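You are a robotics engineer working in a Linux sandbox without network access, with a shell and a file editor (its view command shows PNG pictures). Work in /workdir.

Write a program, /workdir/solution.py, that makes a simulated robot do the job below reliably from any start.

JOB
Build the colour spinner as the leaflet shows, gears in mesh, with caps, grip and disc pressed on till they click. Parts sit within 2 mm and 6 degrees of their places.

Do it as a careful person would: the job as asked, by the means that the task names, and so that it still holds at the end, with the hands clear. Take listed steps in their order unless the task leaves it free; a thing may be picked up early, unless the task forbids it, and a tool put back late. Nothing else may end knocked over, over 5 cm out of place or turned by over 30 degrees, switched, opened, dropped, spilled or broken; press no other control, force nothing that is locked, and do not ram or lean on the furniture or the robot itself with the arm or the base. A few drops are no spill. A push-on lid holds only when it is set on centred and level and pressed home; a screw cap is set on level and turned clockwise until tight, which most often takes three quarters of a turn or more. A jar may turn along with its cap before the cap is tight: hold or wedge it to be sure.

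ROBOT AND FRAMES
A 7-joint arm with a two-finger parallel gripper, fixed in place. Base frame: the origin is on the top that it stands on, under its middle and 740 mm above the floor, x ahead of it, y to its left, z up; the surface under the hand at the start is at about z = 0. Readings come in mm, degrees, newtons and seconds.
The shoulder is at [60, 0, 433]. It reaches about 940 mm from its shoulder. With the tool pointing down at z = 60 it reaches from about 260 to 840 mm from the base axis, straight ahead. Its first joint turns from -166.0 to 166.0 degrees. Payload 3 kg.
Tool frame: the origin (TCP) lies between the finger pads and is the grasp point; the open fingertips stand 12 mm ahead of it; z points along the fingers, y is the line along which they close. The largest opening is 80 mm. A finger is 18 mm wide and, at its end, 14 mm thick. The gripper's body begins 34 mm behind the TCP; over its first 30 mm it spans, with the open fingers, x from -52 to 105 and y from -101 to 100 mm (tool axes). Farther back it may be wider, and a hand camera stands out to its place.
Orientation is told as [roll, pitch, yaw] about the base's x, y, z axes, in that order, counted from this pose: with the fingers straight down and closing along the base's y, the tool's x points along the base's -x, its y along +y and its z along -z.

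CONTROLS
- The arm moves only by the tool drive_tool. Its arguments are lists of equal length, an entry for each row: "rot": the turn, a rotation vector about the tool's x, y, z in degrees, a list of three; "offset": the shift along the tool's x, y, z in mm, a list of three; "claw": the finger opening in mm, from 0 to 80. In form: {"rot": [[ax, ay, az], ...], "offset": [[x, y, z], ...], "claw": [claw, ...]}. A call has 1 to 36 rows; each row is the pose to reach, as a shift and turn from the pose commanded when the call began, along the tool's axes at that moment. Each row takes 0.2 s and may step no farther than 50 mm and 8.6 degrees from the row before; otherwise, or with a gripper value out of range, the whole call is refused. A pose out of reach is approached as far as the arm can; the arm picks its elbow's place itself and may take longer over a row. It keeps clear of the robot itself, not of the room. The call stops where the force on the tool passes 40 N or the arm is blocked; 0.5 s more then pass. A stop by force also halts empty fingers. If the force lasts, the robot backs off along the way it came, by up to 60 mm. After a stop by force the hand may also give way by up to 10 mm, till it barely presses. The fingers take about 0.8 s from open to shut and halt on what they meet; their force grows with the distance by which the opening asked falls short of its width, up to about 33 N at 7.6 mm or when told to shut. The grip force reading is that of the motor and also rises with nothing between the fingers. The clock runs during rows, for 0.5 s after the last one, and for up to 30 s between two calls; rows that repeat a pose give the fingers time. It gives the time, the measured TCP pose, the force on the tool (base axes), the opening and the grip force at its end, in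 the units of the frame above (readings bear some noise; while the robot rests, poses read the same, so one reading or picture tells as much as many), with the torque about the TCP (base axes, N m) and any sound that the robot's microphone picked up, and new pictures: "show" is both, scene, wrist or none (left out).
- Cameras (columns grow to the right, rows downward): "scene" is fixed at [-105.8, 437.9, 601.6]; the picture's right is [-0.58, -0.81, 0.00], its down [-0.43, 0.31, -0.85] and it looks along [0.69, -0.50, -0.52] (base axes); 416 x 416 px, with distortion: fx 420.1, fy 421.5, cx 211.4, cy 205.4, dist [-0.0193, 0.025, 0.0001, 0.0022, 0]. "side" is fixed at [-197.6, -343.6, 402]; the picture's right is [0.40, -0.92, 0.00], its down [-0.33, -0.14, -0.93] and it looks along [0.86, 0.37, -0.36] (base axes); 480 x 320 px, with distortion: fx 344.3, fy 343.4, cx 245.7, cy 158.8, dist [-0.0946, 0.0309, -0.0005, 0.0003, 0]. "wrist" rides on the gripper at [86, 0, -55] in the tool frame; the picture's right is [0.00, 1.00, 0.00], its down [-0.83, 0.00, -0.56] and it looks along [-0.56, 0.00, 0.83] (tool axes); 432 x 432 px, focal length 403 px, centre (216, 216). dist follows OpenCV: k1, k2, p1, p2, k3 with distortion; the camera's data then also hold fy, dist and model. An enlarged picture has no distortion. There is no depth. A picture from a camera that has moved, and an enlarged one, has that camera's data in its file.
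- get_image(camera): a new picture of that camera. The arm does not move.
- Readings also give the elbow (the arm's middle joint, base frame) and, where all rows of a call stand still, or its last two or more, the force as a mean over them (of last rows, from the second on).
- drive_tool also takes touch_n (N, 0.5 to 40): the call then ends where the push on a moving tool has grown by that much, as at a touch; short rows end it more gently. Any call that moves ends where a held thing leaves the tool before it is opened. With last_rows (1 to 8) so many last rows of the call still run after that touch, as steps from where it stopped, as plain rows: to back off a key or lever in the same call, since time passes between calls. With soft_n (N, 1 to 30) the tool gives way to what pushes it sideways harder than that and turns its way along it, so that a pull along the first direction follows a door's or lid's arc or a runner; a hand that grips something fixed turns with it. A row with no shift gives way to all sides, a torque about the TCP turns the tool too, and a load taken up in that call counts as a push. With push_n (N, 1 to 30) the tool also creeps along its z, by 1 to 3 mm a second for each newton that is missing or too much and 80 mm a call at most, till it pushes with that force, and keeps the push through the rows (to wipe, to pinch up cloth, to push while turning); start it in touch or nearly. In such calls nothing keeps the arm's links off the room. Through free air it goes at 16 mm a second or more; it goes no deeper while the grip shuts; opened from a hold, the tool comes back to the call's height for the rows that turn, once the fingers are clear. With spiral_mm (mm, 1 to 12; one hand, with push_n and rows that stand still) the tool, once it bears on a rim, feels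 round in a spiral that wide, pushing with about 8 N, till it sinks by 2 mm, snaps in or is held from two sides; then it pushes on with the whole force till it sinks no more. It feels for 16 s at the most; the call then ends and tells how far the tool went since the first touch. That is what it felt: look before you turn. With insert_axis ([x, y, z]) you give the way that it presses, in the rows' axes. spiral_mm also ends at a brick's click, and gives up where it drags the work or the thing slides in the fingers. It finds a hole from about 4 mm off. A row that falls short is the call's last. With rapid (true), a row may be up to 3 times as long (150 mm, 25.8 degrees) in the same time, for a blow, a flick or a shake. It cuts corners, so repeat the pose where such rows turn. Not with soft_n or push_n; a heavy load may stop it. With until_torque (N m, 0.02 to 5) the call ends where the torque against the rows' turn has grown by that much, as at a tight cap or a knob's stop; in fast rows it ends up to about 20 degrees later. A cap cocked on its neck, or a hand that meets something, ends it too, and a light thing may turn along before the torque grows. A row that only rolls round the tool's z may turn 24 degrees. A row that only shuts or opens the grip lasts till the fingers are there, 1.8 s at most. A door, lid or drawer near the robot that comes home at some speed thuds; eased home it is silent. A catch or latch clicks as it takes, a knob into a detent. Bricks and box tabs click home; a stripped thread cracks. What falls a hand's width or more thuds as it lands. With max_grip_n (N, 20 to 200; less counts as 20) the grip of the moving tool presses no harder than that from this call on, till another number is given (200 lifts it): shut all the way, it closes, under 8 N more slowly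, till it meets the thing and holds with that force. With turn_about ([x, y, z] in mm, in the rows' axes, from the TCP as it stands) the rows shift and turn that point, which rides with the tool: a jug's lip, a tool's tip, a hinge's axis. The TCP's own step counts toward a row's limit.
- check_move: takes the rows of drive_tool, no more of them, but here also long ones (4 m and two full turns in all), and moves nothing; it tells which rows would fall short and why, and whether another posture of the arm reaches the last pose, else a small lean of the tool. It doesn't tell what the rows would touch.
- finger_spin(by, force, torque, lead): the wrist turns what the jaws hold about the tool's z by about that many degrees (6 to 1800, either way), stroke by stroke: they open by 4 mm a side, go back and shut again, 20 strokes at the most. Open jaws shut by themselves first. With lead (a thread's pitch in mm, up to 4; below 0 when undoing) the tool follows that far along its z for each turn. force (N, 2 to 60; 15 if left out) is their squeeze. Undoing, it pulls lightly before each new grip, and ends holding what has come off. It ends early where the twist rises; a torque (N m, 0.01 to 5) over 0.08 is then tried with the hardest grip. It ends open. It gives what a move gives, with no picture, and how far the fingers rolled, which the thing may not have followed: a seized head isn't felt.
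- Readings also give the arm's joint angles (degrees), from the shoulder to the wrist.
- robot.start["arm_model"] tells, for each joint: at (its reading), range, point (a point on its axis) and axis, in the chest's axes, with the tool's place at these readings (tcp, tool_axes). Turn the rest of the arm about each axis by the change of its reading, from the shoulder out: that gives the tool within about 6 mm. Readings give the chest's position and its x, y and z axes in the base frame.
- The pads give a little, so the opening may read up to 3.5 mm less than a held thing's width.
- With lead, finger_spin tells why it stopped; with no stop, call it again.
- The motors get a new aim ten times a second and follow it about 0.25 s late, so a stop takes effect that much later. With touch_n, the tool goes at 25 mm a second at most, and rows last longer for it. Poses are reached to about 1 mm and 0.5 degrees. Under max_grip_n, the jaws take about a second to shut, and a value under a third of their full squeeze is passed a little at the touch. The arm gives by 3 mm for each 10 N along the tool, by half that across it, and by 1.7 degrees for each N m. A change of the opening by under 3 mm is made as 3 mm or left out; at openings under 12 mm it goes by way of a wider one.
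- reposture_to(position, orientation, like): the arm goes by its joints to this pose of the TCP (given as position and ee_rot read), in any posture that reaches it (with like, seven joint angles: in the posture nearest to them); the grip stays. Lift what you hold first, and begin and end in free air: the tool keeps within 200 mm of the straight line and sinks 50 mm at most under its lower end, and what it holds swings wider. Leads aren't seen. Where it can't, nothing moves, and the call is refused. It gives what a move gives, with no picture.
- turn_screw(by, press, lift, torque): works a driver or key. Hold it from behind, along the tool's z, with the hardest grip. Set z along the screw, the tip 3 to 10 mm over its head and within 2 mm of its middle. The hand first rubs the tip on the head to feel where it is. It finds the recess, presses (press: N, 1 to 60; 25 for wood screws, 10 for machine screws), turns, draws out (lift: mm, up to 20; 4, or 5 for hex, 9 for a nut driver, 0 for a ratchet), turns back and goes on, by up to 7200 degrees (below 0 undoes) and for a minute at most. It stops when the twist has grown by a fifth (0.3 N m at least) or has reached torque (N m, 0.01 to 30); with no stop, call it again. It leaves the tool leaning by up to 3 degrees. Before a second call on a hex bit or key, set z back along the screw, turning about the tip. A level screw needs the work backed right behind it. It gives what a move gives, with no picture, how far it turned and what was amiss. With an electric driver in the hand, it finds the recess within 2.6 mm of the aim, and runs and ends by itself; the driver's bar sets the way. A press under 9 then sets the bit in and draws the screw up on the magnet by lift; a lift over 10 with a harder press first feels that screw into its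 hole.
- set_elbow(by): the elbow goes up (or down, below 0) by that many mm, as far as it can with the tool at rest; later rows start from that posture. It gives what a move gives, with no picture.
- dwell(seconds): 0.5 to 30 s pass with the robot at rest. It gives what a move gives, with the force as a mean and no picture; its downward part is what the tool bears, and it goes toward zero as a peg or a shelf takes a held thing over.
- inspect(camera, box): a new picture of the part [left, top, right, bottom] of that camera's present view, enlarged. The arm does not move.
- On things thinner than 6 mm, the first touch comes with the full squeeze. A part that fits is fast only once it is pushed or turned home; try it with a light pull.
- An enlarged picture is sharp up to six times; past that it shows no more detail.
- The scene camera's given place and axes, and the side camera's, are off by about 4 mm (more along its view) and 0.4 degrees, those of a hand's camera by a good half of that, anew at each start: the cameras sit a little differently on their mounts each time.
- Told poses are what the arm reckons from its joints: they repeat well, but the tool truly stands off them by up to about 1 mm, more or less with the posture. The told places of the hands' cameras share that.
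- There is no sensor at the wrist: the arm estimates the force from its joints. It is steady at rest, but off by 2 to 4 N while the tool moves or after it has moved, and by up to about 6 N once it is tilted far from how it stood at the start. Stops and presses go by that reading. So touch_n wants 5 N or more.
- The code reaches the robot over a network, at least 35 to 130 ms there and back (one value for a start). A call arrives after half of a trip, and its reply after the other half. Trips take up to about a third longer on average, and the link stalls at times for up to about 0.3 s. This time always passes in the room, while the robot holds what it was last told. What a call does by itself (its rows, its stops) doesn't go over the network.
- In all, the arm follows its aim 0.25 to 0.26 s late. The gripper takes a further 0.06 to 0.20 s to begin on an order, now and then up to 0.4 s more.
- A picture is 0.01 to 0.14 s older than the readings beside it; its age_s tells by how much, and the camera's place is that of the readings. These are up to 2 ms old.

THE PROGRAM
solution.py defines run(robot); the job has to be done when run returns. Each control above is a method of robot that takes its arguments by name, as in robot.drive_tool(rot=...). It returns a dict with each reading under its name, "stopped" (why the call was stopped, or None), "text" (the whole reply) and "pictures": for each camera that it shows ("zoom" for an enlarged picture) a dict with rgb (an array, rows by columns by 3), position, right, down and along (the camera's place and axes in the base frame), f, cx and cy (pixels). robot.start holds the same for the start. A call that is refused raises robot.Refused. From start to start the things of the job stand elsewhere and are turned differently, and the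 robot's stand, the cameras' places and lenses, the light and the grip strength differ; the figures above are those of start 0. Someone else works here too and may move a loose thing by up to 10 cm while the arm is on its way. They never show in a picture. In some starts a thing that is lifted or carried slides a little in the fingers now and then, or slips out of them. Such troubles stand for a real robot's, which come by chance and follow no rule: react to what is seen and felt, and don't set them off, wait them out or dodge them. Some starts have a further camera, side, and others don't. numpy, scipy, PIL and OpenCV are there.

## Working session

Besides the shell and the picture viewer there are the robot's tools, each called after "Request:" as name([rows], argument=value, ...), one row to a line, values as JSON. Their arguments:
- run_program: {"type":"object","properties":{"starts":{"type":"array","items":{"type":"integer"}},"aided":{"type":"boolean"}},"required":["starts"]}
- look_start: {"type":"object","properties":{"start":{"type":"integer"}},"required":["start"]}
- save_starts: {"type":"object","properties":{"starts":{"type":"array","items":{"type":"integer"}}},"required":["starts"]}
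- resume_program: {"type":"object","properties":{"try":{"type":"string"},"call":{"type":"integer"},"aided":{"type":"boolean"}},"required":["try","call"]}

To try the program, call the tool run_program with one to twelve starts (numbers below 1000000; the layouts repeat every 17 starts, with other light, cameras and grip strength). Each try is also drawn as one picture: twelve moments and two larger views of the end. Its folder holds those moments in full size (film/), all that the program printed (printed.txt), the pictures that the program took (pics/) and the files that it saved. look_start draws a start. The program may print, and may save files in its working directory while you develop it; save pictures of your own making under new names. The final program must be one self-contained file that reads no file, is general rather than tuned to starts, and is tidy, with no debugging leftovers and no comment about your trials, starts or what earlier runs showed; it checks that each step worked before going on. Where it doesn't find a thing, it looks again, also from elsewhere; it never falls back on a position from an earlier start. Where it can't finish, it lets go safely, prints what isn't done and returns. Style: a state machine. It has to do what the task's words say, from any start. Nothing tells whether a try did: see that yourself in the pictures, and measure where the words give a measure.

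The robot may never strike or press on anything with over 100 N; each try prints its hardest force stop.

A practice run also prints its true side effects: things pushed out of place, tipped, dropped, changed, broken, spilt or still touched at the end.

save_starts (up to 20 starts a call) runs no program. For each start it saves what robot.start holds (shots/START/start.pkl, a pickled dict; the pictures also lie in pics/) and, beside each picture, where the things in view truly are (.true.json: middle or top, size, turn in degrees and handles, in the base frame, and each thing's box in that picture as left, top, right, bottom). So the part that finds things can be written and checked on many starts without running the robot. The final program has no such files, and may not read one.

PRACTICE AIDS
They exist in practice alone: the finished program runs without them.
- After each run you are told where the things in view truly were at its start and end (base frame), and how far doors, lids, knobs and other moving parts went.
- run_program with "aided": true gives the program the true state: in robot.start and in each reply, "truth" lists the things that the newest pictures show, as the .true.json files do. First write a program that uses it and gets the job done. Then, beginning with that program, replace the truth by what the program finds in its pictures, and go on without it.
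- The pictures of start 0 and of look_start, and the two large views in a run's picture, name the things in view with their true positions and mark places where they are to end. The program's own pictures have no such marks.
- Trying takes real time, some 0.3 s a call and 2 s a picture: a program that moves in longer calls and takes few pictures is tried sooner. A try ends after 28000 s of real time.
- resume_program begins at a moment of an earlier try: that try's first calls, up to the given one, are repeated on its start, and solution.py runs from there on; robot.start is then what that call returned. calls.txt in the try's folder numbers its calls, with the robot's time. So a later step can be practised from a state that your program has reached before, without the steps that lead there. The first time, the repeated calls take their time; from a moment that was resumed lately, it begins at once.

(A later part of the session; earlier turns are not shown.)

```bash
cd /workdir && cat src/h_eye.py; cat dev/tail.py
```

```text
# ---------------------------------------------------------------- looking

class Eye:
    """Takes pictures with the wrist camera and finds the parts in them."""

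    def __init__(self, arm, bench):
        self.arm, self.bench, self.camera = arm, bench, Camera()
        self.whole = View(arm.robot.start['pictures']['wrist'], self.camera)
        self.mistakes = []

    def view_in(self, reply, name):
        view = View(reply['pictures'][name], self.camera)
        self.arm.compare(view.told)
        return view

    def picture(self):
        self.whole = self.view_in(self.arm.robot.get_image(camera='wrist'), 'wrist')
        return self.whole

    def zoom(self, target, radius):
        """An enlarged picture of what lies within a radius of a point."""
        local = apply(inverse(self.arm.at @ CAMERA_MOUNT @ self.camera.seat), target)
        f, size, depth = self.whole.f, self.whole.size, max(local[2], 1)
        half = int(np.clip(f * radius / depth, size.min() / 12, size.min() / 2 - 1))
        column, row = np.clip(size / 2 + f * local[:2] / depth, half, size - half).astype(int).tolist()
        box = [column - half, row - half, column + half, row + half]
        return self.view_in(self.arm.robot.inspect(camera='wrist', box=box), 'zoom')

    def fingers(self):
        inner = self.arm.opening / 2
        boxes = (((-9, inner + 1, -8), (9, inner + 14, TIP)), ((-11, inner + 8, -34), (11, inner + 27, -6)))
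        return [Solid.box(spun(self.arm.at, side), *box) for side in (0, 180) for box in boxes]

    def blockers(self, without=None):
        bench = self.bench
        slabs = [Solid.box(frame, low + 0.7, high - 0.7)
                 for frame, (low, high) in ((bench.board, BOARD), (bench.plate, PLATE))]
        return self.fingers() + bench.tall_solids() + slabs + bench.axles() + bench.parts(without)

    def fit_loose(self, kind, spot, slack, known=None):
        view = self.zoom(spot, kind.shape.size + slack + 2)
        return fit_loose(view, kind, spot, self.bench, slack, self.blockers(known), known.frame[:3, 2] if known else Z)

    def scan(self, plate_too=False):
        """Notes the missing parts that are in view, each after a close look. Returns the whole picture."""
        bench, view = self.bench, self.picture()
        blockers = self.fingers() + bench.tall_solids()
        if not plate_too:
            blockers.append(Solid.box(bench.plate, PLATE[0] - 3, PLATE[1] + (3, 3, 8)))
        spots = spot_parts(view, bench, bench.missing(SURE_FIT), blockers)
        tries = Counter()
        for _, kind, place in sorted(spots, key=lambda spot: (KINDS.index(spot[1]), -spot[0])):
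            known = view.hidden([view.ground(view.project(place), place[2] / 2)], bench.parts())[0]
            mistaken = any(other is kind and gap(place, spot) < 12 for other, spot in self.mistakes)
            whole = view.shows(view.project(place), kind.shape.size * view.scale(place))
            wanted = kind in bench.missing(SURE_FIT) and tries[kind] < kind.count + 2
            if wanted and whole and not known and not mistaken:
                tries[kind] += 1
                fit = self.fit_loose(kind, place, 6 + 0.35 * kind.shape.height)
                if fit.quality > GOOD_FIT:
                    bench.note(Thing(kind, fit.frame, fit.quality))
        return view

    def locate(self, thing):
        """Measures anew the pose of a part near its last place; tells whether it is there."""
        if thing.perched:
            fit = self.fit_upright(thing, 4)
        else:
            fit = self.fit_loose(thing.kind, thing.middle, 8, thing)
        if fit.quality > GOOD_FIT:
            thing.frame, thing.quality = fit.frame, fit.quality
        return fit.quality > GOOD_FIT

    def fit_upright(self, thing, rise):
        """Fits a part on its axle, where it may sit up to rise mm higher than thought."""
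        shape = thing.kind.shape
        view = self.zoom(thing.middle + Z * rise / 2, shape.size + rise / 2 + 5)
        fitter = Fitter(view, thing.kind, thing.middle, 1, self.fingers() + self.bench.parts(thing))
        guesses = [shifted(thing.frame, Z * height) for height in np.arange(-3, rise + 1, 1.5)]
        return fitter.fit(guesses, (0.3, 0.3, 3, 1, 1, 1), slide=False)

    def fit_held(self, thing, held):
        """The pose of the held part in the hand, or None if the picture does not show it."""
        shape = thing.kind.shape
        middle = apply(self.arm.at @ held, shape.middle)
        view = self.zoom(middle, shape.size + 8)
        tool = view.told @ inverse(CAMERA_MOUNT)
        frame, across = tool @ held, tool[:3, 1]
        fitter = Fitter(view, thing.kind, middle, 1, self.fingers())
        pivot = apply(tool, 3 * Z)
        slid = [shifted(frame, way * length) for way in (frame[:3, 2], Z) for length in np.arange(-9, 4, 1.5)]
        turned = [pose(pivot, turn(across * pitch)) @ shifted(guess, -pivot)
                  for pitch in (-6, 6, -12, 12, -20, 20) for guess in slid]
        fits = [(odds, fitter.fit(guesses, (1, 0.3, 3, 1, 6, 1), tool[:3, :3], slide=False, any_spin=False))
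                for odds, guesses in ((1.0, [frame]), (0.95, slid), (0.88, turned))]
        _, fit = max(fits, key=lambda pair: pair[0] * pair[1].merit)
        return inverse(tool) @ fit.frame if fit.quality > GOOD_FIT else None

    def sight(self, step):
        """Measures the axle's tip, or the part whose pin takes the step's part; tells whether it is near its place."""
        bench, (x, top) = self.bench, AXLES[step.axle]
        if step.mate and step.clicks:
            target = bench.mate(step)
        else:
            target = Thing(AXLE_TIP, bench.plate @ pose((x, 0, top - AXLE_TIP.shape.height)))
        view = self.zoom(target.middle, target.kind.shape.size + 8)
        fitter = Fitter(view, target.kind, target.middle, 3, self.fingers() + bench.parts(target))
        fit = fitter.fit([target.frame], (2, 2, 0.1, 0.3, 0.3, 0.1))
        if fit.quality < GOOD_FIT or gap(fit.frame[:3, 3], target.frame[:3, 3]) > 2.5:
            return False
        bench.move_plate(shifted(bench.plate, (fit.frame - target.frame)[:3, 3] * (1, 1, 0)))
        target.frame = spun(target.frame, heading((inverse(target.frame) @ fit.frame)[:, 0]))
        return True

    def track_plate(self):
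        """Measures the plate anew by its marks; tells whether they are near their last places."""
        bench = self.bench
        view, plate = self.zoom(apply(bench.plate, (-12, -15, PLATE_TOP)), 88), bench.plate
        for slack in (10, 3):
            marks = see_marks(view, plate, slack, self.blockers())
            if len(marks) < 3:
                return False
            plate, misfit = adjust([(view, marks)], plate)
        if misfit < 0.5:
            bench.move_plate(plate)
        return misfit < 0.5


# ---- development only
import pickle, time, traceback
_L=open('log.txt','w'); _VIEWS=[]; _B=[None]
np.set_printoptions(precision=1,suppress=True,linewidth=200)
def angle_between(a,b): return float(np.linalg.norm(swing(a,b)))
def log(*a): print(*a,file=_L,flush=True)
def _d(T): return '%s y%.0f p%.0f r%.0f'%(T[:3,3],lean_and_yaw(T[:3,:3])[1],np.degrees(np.arcsin(np.clip(T[2,0],-1,1))),np.degrees(np.arcsin(np.clip(T[2,1],-1,1))))
def _p(T):
    P=_B[0].bench.plate; F=inverse(P)@T; return '%s tilt%.1f spin%.1f'%(F[:3,3],angle_between(F[:3,2],Z),heading(F[:3,0] if F[2,2]>.7 else F[:3,2]))
class _Robot:
    def __init__(s,r): s.r=r; s.start=r.start; s.Refused=r.Refused; s.n=0; s.truth=[]
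    def __getattr__(s,name):
        def call(**k):
            s.n+=1
            try: r=getattr(s.r,name)(**k)
            except s.r.Refused as e: log('   REFUSED',s.n,name,e); raise
            if name=='check_move':
                t=r if isinstance(r,str) else r['text']
                if 'would fall short' in t: log('   CHECK',s.n,t[:300])
                return r
            s.truth=r.get('truth',s.truth)
            if name in('get_image','inspect'): return r
            ex=[l for l in r['text'].split('\n') if l.split(':')[0] not in('time','position','ee_rot','contact_force','moment','opening','grasp_force','joint angles','elbow','chest position','chest axes','mean force','stops so far') and not l.startswith('joints allow')]
            o={a:b for a,b in k.items() if a not in('rot','offset','claw','insert_axis')}
            if ex or (o and name!='dwell'): log('   #%d'%s.n,name[:5],o,'t%.0f'%r['time'],r['position'],'F',r['contact_force'],'op',r['opening'],' | '.join(e[:170].replace('the force on the tool changed by as much as was asked; the commanded pose now lies on the row\'s line, as far along as the tool got','touch') for e in ex))
            return r
        return call
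def _wrap(cls,name,after):
    f=getattr(cls,name)
    def g(s,*a,**k):
        t=time.process_time(); r=f(s,*a,**k); after(s,r,a,time.process_time()-t); return r
    setattr(cls,name,g)
def _state(s,r,a,t): log('>',r.name,'#%d t%.0f cpu%.0f'%(s.arm.robot.n,s.arm.reply['time'],time.process_time()),s.step if r is State.APPROACH else '')
for _s in State:
    if _s is not State.END: _wrap(Builder,_s.name.lower(),_state)
_wrap(Builder,'travel',lambda s,r,a,t: r or log('   TRAVEL FAILED',_d(a[0]),'at',_d(s.arm.at),s.arm.reply['joint angles']))
def _tw(s,r,a,t):
    j=s.arm.kinematics.solve(s.arm.at)
    if r and (j is None or np.abs(j-s.arm.joints).max()>95): log('   TWISTED',_d(s.arm.at),np.round(s.arm.joints),j)
_wrap(Builder,'travel',_tw)
for _n in('arc_crossing','lifted_crossing'): _wrap(Planner,_n,lambda s,r,a,t,n=_n: r and log('   ROUTE',n,_d(a[0]),'>',_d(a[1])))
for _n in('grasp','fitting','setting_down','end_grasp','nudge'):
    _wrap(Planner,_n,lambda s,r,a,t,n=_n: len(a)>(2 if n=='grasp' else 3) or log('   plan',n,r and (_d(r.tool)+' c%.0f'%r.cost),'%.1fs'%t))
_zoom=Eye.zoom
def _z(s,*a):
    v=_zoom(s,*a); s.last=v; return v
Eye.zoom=_z
def _keep(s,tag,kind,frame,q,**k):
    v=s.last; n=len(_VIEWS); _VIEWS.append(dict(tag=tag,kind=kind.name,frame=frame,q=q,raw=v.raw.astype(np.uint8),told=v.told,f=v.f,centre=v.centre,at=s.arm.at,opening=s.arm.opening,plate=s.bench.plate,seat=s.camera.seat,gains=s.camera.gains,things=[(t.kind.name,t.frame) for t in s.bench.things],**k))
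    tr=''
    if frame is not None:
        m=apply(frame,kind.shape.middle); c=[np.array(t['centre'])-m for t in s.arm.robot.truth if 'centre' in t and (t['name']==kind.name or t['name']=='double gear' and kind.shape is DOUBLE_GEAR)]
        if c: tr='truth-fit %s'%min(c,key=np.linalg.norm)
    return 'v%d %s %s q%.2f'%(n,tag,kind.name,q),tr
def _a(s,r,a,t): h,tr=_keep(s,'loose',a[0],r.frame,r.quality,spot=a[1],slack=a[2]); log('  ',h,_p(r.frame),tr,'%.1fs'%t)
_wrap(Eye,'fit_loose',_a)
def _b(s,r,a,t): h,tr=_keep(s,'upright',a[0].kind,r.frame,r.quality,guess=a[0].frame,rise=a[1]); log('  ',h,_p(r.frame),tr,'%.1fs'%t)
_wrap(Eye,'fit_upright',_b)
_Q=[None]
_wrap(Fitter,'fit',lambda s,r,a,t:_Q.__setitem__(0,r))
def _c(s,r,a,t):
    h,tr=_keep(s,'held',a[0].kind,_Q[0].frame if r is None else s.last.told@inverse(CAMERA_MOUNT)@r,_Q[0].quality,guess=a[1]); g=a[0].kind.shape.grasp_point
    log('  ',h,'none' if r is None else 'moved %s turned %s'%(apply(r,g)-apply(a[1],g),swing(a[1][:3,2],r[:3,2])),tr,'%.1fs'%t)
_wrap(Eye,'fit_held',_c)
def _e(s,r,a,t):
    k=s.bench.mate(a[0]).kind if a[0].mate and a[0].clicks else AXLE_TIP
    h,tr=_keep(s,'sight',k,_Q[0].frame,_Q[0].quality); log('  ',h,r)
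_wrap(Eye,'sight',_e)
_wrap(Eye,'track_plate',lambda s,r,a,t: r or log('  ',_keep(s,'PLATE NOT TRACKED',AXLE_TIP,None,0)))
_mp=Bench.move_plate
def _m(s,f): d=inverse(s.plate)@f; log('   plate moved %.2f %.2f %.2fdeg'%(d[0,3],d[1,3],heading(d[:3,0]))); _mp(s,f)
Bench.move_plate=_m
def run(robot):
    b=_B[0]=Builder(_Robot(robot))
    try: b.run()
    except Exception: traceback.print_exc(limit=-3,file=_L); print('CRASH',traceback.format_exc()[-300:])
    finally:
        _L.flush(); pickle.dump(dict(views=_VIEWS,plate=b.bench.plate,leaflet=b.bench.leaflet),open('views.pkl','wb'))
```

```bash
cd /workdir && cat src/i_builder.py
```

```text
# ---------------------------------------------------------------- the job

TOUCH = 16.0
PRESS, HARDEST_PRESS = 30.0, 40.0
MOST_VISITS = 20
# The camera's turn about the plate, its slant and its distance.
CALIBRATION_VIEWS = [(0, 34, 230), (0, 50, 230), (90, 34, 230), (90, 5, 230), (180, 34, 230), (180, 34, 170)]


class State(Enum):
    FIND_PLATE = auto()
    CALIBRATE = auto()
    SURVEY = auto()
    NEXT_STEP = auto()
    SEARCH = auto()
    APPROACH = auto()
    NUDGE = auto()
    GRASP = auto()
    CARRY = auto()
    SET_DOWN = auto()
    INSERT = auto()
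    PRESS = auto()
    VERIFY = auto()
    LOST = auto()
    GIVE_UP = auto()
    FINISH = auto()
    END = auto()


class Builder:
    """The state machine. Each state is a method that returns the next state."""

    def __init__(self, robot):
        self.arm, self.bench = Arm(robot), Bench()
        self.eye, self.planner = Eye(self.arm, self.bench), Planner(self.arm, self.bench)
        self.step = self.thing = self.held = self.plan = self.last_seen = None
        self.plate_checked = self.slid = False
        self.visits = Counter()

    def run(self):
        state = State.FIND_PLATE
        while state is not State.END:
            self.visits[state] += 1
            if self.visits[state] > MOST_VISITS:
                state = {State.GIVE_UP: State.FINISH, State.FINISH: State.END}.get(state, State.GIVE_UP)
                continue
            try:
                state = getattr(self, state.name.lower())()
            except self.arm.robot.Refused:
                self.arm.rest()

    # -- moves that several states share

    def travel(self, goal, opening=OPEN):
        """Brings the hand to a pose by a way above the things; tells whether it got there."""
        arm, carried = self.arm, self.thing if self.held is not None else None
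        arm.claw = arm.claw if carried else opening
        balls = np.vstack([hand_balls(round(arm.opening)), finger_balls(round(max(arm.opening, arm.claw)))])
        if carried:
            balls = np.vstack([balls, moved_balls(self.held, carried.kind.shape.balls)])
        arm.raise_elbow()
        path = next(filter(arm.can_follow, self.planner.routes(goal, balls, self.bench.solids(carried))), None)
        arrived = path is not None and arm.follow(path + [goal])
        if carried:
            carried.frame = arm.at @ self.held
        if not arrived:
            self.planner.failed.append(goal)
        return arrived

    def look_at(self, target, distance, yaws, slants):
        for _ in range(3):
            plan = self.planner.viewpoint(target, distance, yaws, slants, 0 if self.held is None else 14)
            if not plan:
                return False
            if self.travel(plan.tool):
                return self.arm.rest()
        return False

    def any_yaw(self):
        return heading(-self.arm.aim[:3, 0]) + np.arange(0, 360, 30)

    def measure_plate(self):
        """Measures the plate from the side of its letters; tells whether it was there."""
        plate = self.bench.plate
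        yaws = heading(plate[:3, 1]) + np.array([0, 20, -20, 40, -40, 60, -60])
        if self.look_at(apply(plate, (0, -10, 35)), 200, yaws, (42, 32, 50, 20)) and self.eye.track_plate():
            return True
        self.planner.failed.append(self.arm.aim)
        return False

    def track_plate(self):
        """Measures the plate. If it is not at its last place, looks for it from above."""
        bench, last = self.bench, self.bench.plate
        for _ in range(3):
            if self.measure_plate():
                return True
            if self.look_at(last[:3, 3], 450, self.any_yaw(), (0, 10, 20)):
                score, plate = find_plate(self.eye.picture())
                if score > 0.4 and distance_between(plate, last) < 150:
                    bench.move_plate(shifted(plate, Z * last[2, 3]))
                    if self.measure_plate():
                        return True
                    bench.move_plate(last)
        return False

    def reach_in(self):
        """Goes gently from over the part to the planned pose; backs out if something is in the way."""
        arm, plan = self.arm, self.plan
        arm.claw = plan.opening
        arm.move(plan.hover, plan.hover)
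        if arm.move(plan.tool, plan.tool, step=5, touch_n=8) or arm.is_near(plan.tool, 2.5, 2):
            return True
        self.planner.failed.append(plan.hover)
        arm.move(plan.hover)
        return False

    def holds(self):
        return abs(self.arm.opening + 1 - grip_width(self.thing.kind.shape, self.held)) < 3.5

    def let_go(self):
        """Opens the fingers a little and draws them back along their length."""
        arm = self.arm
        self.thing.frame, self.held = arm.at @ self.held, None
        arm.set_claw(self.plan.opening)
        arm.move(arm.aim @ pose(-Z * 14), step=7)
        arm.move(arm.aim @ pose(-Z * (HOVER - 14)))

    def lower(self, goal, force=TOUCH):
        """Goes down to a pose or to a touch; returns the height that is left."""
        self.arm.move(goal, goal, step=4, touch_n=force)
        return self.arm.at[2, 3] - goal[2, 3]

    def twist(self, angle):
        """Turns the held part about its axle."""
        axle = self.bench.seat(self.step)[0][:3, 3]
        self.arm.move(pose(axle, turn(Z * angle)) @ pose(-axle) @ self.arm.aim)

    # -- finding the kit

    def find_plate(self):
        arm, bench = self.arm, self.bench
        bench.plate = None
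        if arm.at[2, 3] < 380:
            arm.move(shifted(arm.aim, Z * (390 - arm.aim[2, 3])))
        azimuths = sorted((0, 45, -45, 90, -90), key=lambda azimuth: abs(azimuth - arm.home_azimuth))
        places = list(product((480, 640), azimuths))
        radius, azimuth = places[(self.visits[State.FIND_PLATE] - 1) % len(places)]
        if self.look_at(turn(Z * azimuth) @ (radius, 0, 0), 570, [azimuth], (8, 16, 24)):
            view = self.eye.picture()
            score, plate = find_plate(view)
            if score > 0.6:
                bench.plate = bench.board = plate
                return State.CALIBRATE
        return State.FIND_PLATE

    def calibrate(self):
        """Measures the plate's place and the camera's seat from the marks on the plate, seen from several sides."""
        bench, camera = self.bench, self.eye.camera
        grey = board_grey(self.eye.whole, bench.plate)
        camera.gains = grey[1] / grey
        yaw, sightings = heading(-bench.plate[:3, 0]), []
        for turned, slant, distance in CALIBRATION_VIEWS:
            target = apply(bench.plate, (0, -15, PLATE_TOP))
            yaws, slants = yaw + turned + np.array([0, -30, 30]), slant + np.array([0, -10, 10, -20])
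            if self.look_at(target, distance, yaws, slants):
                view = self.eye.zoom(target, 95)
                sightings.append((view, see_marks(view, bench.plate, 10)))
                if sum(len(marks) for _, marks in sightings) >= 2:
                    bench.plate, _ = adjust(sightings, bench.plate, camera)
        sightings = [(view, see_marks(view, bench.plate, 3, bench.axles())) for view, _ in sightings]
        if sum(len(marks) for _, marks in sightings) >= 12:
            bench.plate, misfit = adjust(sightings, bench.plate, camera)
            if misfit < 0.4:
                bench.board = bench.plate
                return State.SURVEY
        camera.seat = np.eye(4)
        return State.FIND_PLATE

    def survey(self):
        """Finds the leaflet and the parts from above."""
        bench = self.bench
        yaws = heading(-bench.plate[:3, 0]) + np.array([0, 180, 30, 150, -30, 210, 60, 120])
        if self.look_at(apply(bench.plate, (0, 60, 0)), 600, yaws, (0, 10, -10, 20)):
            score, leaflet = find_leaflet(self.eye.picture(), bench.plate)
            bench.leaflet = leaflet if score > 0.5 else None
        for x in (-220, 0, 220):
            if bench.missing(SURE_FIT) and self.look_at(apply(bench.plate, (x, 10, 0)), 470, yaws, (0, 10, -10, 20)):
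                self.eye.scan()
        return State.SEARCH if bench.missing() else State.NEXT_STEP

    def search(self):
        """Looks for the missing parts: first round the place where one was last seen, then at all other ground."""
        bench = self.bench
        cells = grid(bench.board, (-460, -200), (460, 240), 20, 8).reshape(-1, 3)
        cells = cells[np.min([solid.distance(cells) for solid in bench.tall_solids()], axis=0) > 0]
        origin = bench.plate[:3, 3] if self.last_seen is None else self.last_seen
        for slants in ((0, 15, 30, 45), (35, 50, 20)):
            unseen = cells
            while len(unseen) and bench.missing():
                near = np.linalg.norm(unseen[:, None] - unseen, axis=2) < 70
                target = unseen[np.argmax(near.sum(1) * np.exp(-np.linalg.norm(unseen - origin, axis=1) / 120))]
                done = np.linalg.norm(unseen - target, axis=1) < 45
                if self.look_at(target, 340, self.any_yaw(), slants):
                    view = self.eye.scan(plate_too=self.last_seen is not None)
                    done |= view.shows(view.project(unseen), 35) & ~view.hidden(unseen, self.eye.blockers())
                unseen = unseen[~done]
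            self.eye.mistakes.clear()
        return State.NEXT_STEP if not self.step or bench.loose(self.step.kind) else State.GIVE_UP

    # -- one step of the leaflet

    def next_step(self):
        done = [thing.step for thing in self.bench.things]
        step = next((step for step in STEPS if step not in done), None)
        if step is not self.step:
            self.step = step
            self.visits.clear()
            self.planner.failed.clear()
        if not step:
            return State.FINISH
        loose = self.bench.loose(step.kind)
        if not loose:
            return State.SEARCH
        self.thing = min(loose, key=lambda thing: gap(thing.middle, self.bench.plate[:3, 3]))
        return State.APPROACH

    def approach(self):
        """Brings the open hand over the part and measures it from there; one that is hidden there, from elsewhere."""
        thing, plan = self.thing, self.planner.taking(self.thing, self.step)
        in_sight = plan and self.planner.sight_room(plan.hover, thing.middle) > 7
        if in_sight:
            if not (self.travel(plan.hover, plan.opening) and self.arm.rest()):
                return State.APPROACH
        elif not any(self.look_at(thing.middle, distance, self.any_yaw(), (34, 20, 45, 5, 55, 65))
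                     for distance in (190, 260, 340)):
            return State.GIVE_UP
        if not self.eye.locate(thing):
            self.eye.mistakes.append((thing.kind, thing.middle))
            return State.LOST
        self.plan = self.planner.taking(thing, self.step)
        if not self.plan:
            return State.APPROACH if in_sight else State.GIVE_UP
        hover = self.plan.hover
        if not (self.arm.is_near(hover, 10, 12) if in_sight else self.travel(hover, self.plan.opening)):
            return State.APPROACH
        return State.GRASP if self.plan.stroke is None else State.NUDGE

    def nudge(self):
        """Pushes the part to where it can be taken."""
        arm, plan = self.arm, self.plan
        if self.reach_in():
            arm.move(shifted(plan.tool, plan.stroke), step=2, touch_n=8)
            self.thing.frame = shifted(self.thing.frame, (arm.at - plan.tool)[:3, 3] * (1, 1, 0))
            arm.move(shifted(arm.aim, -3 * unit(plan.stroke)))
            arm.move(arm.aim @ pose(-Z * HOVER), step=20)
        return State.APPROACH

    def grasp(self):
        arm, plan = self.arm, self.plan
        if not self.reach_in():
            return State.APPROACH
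        arm.set_claw(0)
        self.held = pinched(self.thing.kind.shape, inverse(plan.tool) @ self.thing.frame)
        if not self.holds():
            self.held = None
            arm.set_claw(plan.opening)
            arm.move(plan.hover)
            return State.APPROACH
        if self.thing.perched and self.step.clicks:
            return State.PRESS
        rise = 8
        if self.thing.perched:
            rise += self.bench.seat(self.step)[1] - self.thing.frame[2, 3]
        arm.move(shifted(arm.aim, Z * rise), step=6)
        if arm.arrived:
            arm.move(shifted(plan.hover, Z * rise), step=20)
        self.thing.perched = self.plate_checked = self.slid = False
        return State.CARRY

    def placing(self):
        """A part that has slid in the fingers is not pressed on, but put down and taken anew."""
        task = self.thing, self.held, self.step
        fitting = None if self.slid and self.step.clicks else self.planner.fitting(*task)
        return fitting or self.planner.setting_down(*task)

    def carry(self):
        """Brings the part over its place, and measures there how it sits in the fingers."""
        arm = self.arm
        plan = self.placing()
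        if not plan:
            return State.GIVE_UP
        arrived = self.holds() and self.travel(plan.hover) and arm.rest()
        if not self.holds():
            return State.LOST
        if not arrived:
            return State.CARRY
        held = self.eye.fit_held(self.thing, self.held)
        if held is not None:
            self.slid |= np.linalg.norm(apply(held - self.held, self.thing.kind.shape.grasp_point)) > 3.5
            self.held = held
        self.thing.frame = arm.at @ self.held
        if plan.final and not self.eye.sight(self.step) and not self.plate_checked:
            self.plate_checked = True
            return State.CARRY if self.track_plate() else State.GIVE_UP
        self.plan = self.placing()
        if not (self.plan and arm.is_near(self.plan.hover, 12 if self.plan.final else 35, 20)):
            return State.CARRY
        return State.INSERT if self.plan.final else State.SET_DOWN

    def set_down(self):
        """Puts the part on the board, to take it again in a better way."""
        arm, plan, thing = self.arm, self.plan, self.thing
        arm.move(plan.hover, shifted(plan.tool, Z * 14), step=15)
        self.lower(plan.tool, 6)
        if not self.holds():
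            return State.LOST
        self.let_go()
        thing.frame = settled(thing.kind.shape, thing.frame)
        return State.APPROACH

    def insert(self):
        """Lowers the part over its axle. It feels for the bore on meeting the tip, and for gaps on meeting teeth."""
        arm, plan, step = self.arm, self.plan, self.step
        seat, tip = self.bench.seat(step)
        over = shifted(plan.tool, Z * (tip - (plan.tool @ self.held)[2, 3]))
        arm.move(shifted(over, Z * 28), step=15)
        for height in (10, 2.5):
            arm.move(*[shifted(over, Z * height)] * 2, step=12)
            arm.make_up(0.5)
        goal, arm.clicks, last, remedies = shifted(plan.tool, -Z), 0, np.inf, 0
        while remedies < 5:
            left = self.lower(goal)
            if not self.holds():
                return State.LOST
            on_tip = (arm.at @ self.held)[2, 3] > tip - (2.2 if step.clicks else 3)
            if not on_tip and (left < 2.5 or step.clicks):
                break
            if last - left < 1:
                remedies += 1
                if on_tip and remedies > 1:
                    arm.move(shifted(arm.aim, Z * 20), step=8)
                    return State.CARRY
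                if on_tip:
                    arm.press(10, spiral_mm=4)
                elif step.meshes:
                    arm.move(shifted(arm.aim, Z * 3))
                    self.twist(step.kind.shape.pitch * (-1) ** remedies * 0.3 * remedies)
            goal, last = shifted(arm.at, Z * (goal - arm.at)[2, 3]), left
        if step.clicks:
            return State.PRESS
        pin_astray = heading((inverse(seat) @ arm.at @ self.held)[:, 0])
        if step.kind.shape.cranked and left < 2.5 and 2 < abs(pin_astray) < 12:
            arm.move(shifted(arm.at, Z * 0.3))
            self.twist(-pin_astray)
        self.let_go()
        return State.VERIFY

    def press(self):
        """Presses till the part clicks."""
        arm = self.arm
        for options in ({}, {'spiral_mm': 2}):
            if not arm.clicks:
                arm.press(PRESS, **options)
                arm.ease()
            if not arm.clicks:
                self.lower(shifted(arm.aim, -Z * 25), HARDEST_PRESS)
                arm.ease()
        self.thing.clicked, arm.clicks = arm.clicks > 0, 0
        self.let_go()
        return State.VERIFY

    def verify(self):
        """Looks whether the part sits at its place. One that should have clicked is pressed once more if it did not."""
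        if not self.track_plate():
            return State.GIVE_UP
        thing, (seat, tip) = self.thing, self.bench.seat(self.step)
        thing.frame = spun(seat, heading((inverse(seat) @ thing.frame)[:, 0]))
        fit = self.eye.fit_upright(thing, tip - seat[2, 3])
        if fit.quality < GOOD_FIT and not thing.clicked:
            return State.LOST
        spin = heading((inverse(seat) @ fit.frame)[:, 0])
        silent = self.step.clicks and self.visits[State.PRESS] < 2
        astray = thing.kind.shape.cranked and abs(spin) > 5 and self.visits[State.INSERT] < 3
        if not thing.clicked and (silent or astray or fit.frame[2, 3] - seat[2, 3] > 1.5):
            thing.frame, thing.perched = fit.frame, True
            return State.APPROACH
        thing.frame = spun(seat, spin)
        thing.step, thing.quality, thing.perched = self.step, 1.0, False
        return State.NEXT_STEP

    def lost(self):
        self.last_seen, self.held = self.thing.middle * (1, 1, 0), None
        self.bench.things.remove(self.thing)
        return State.SEARCH

    # -- the end

    def give_up(self):
        """Puts down what the hand holds."""
        arm = self.arm
        if self.held is not None:
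            self.plan = self.planner.setting_down(self.thing, self.held, self.step)
            if not (self.plan and self.travel(self.plan.hover)):
                self.plan = Plan(0, shifted(arm.aim, -Z * arm.aim[2, 3]), opening=arm.opening + 10)
            self.lower(self.plan.tool, 6)
            self.let_go()
        return State.FINISH

    def finish(self):
        """Takes the hand clear, and tells what is not done."""
        arm = self.arm
        self.travel(shifted(arm.aim, Z * np.clip(200 - arm.aim[2, 3], 0, 120)))
        done = [thing.step for thing in self.bench.things]
        left = [str(step) for step in STEPS if step not in done]
        print('Not done: ' + '; '.join(left) if left else 'The colour spinner is built.')
        return State.END


def run(robot):
    Builder(robot).run()
```

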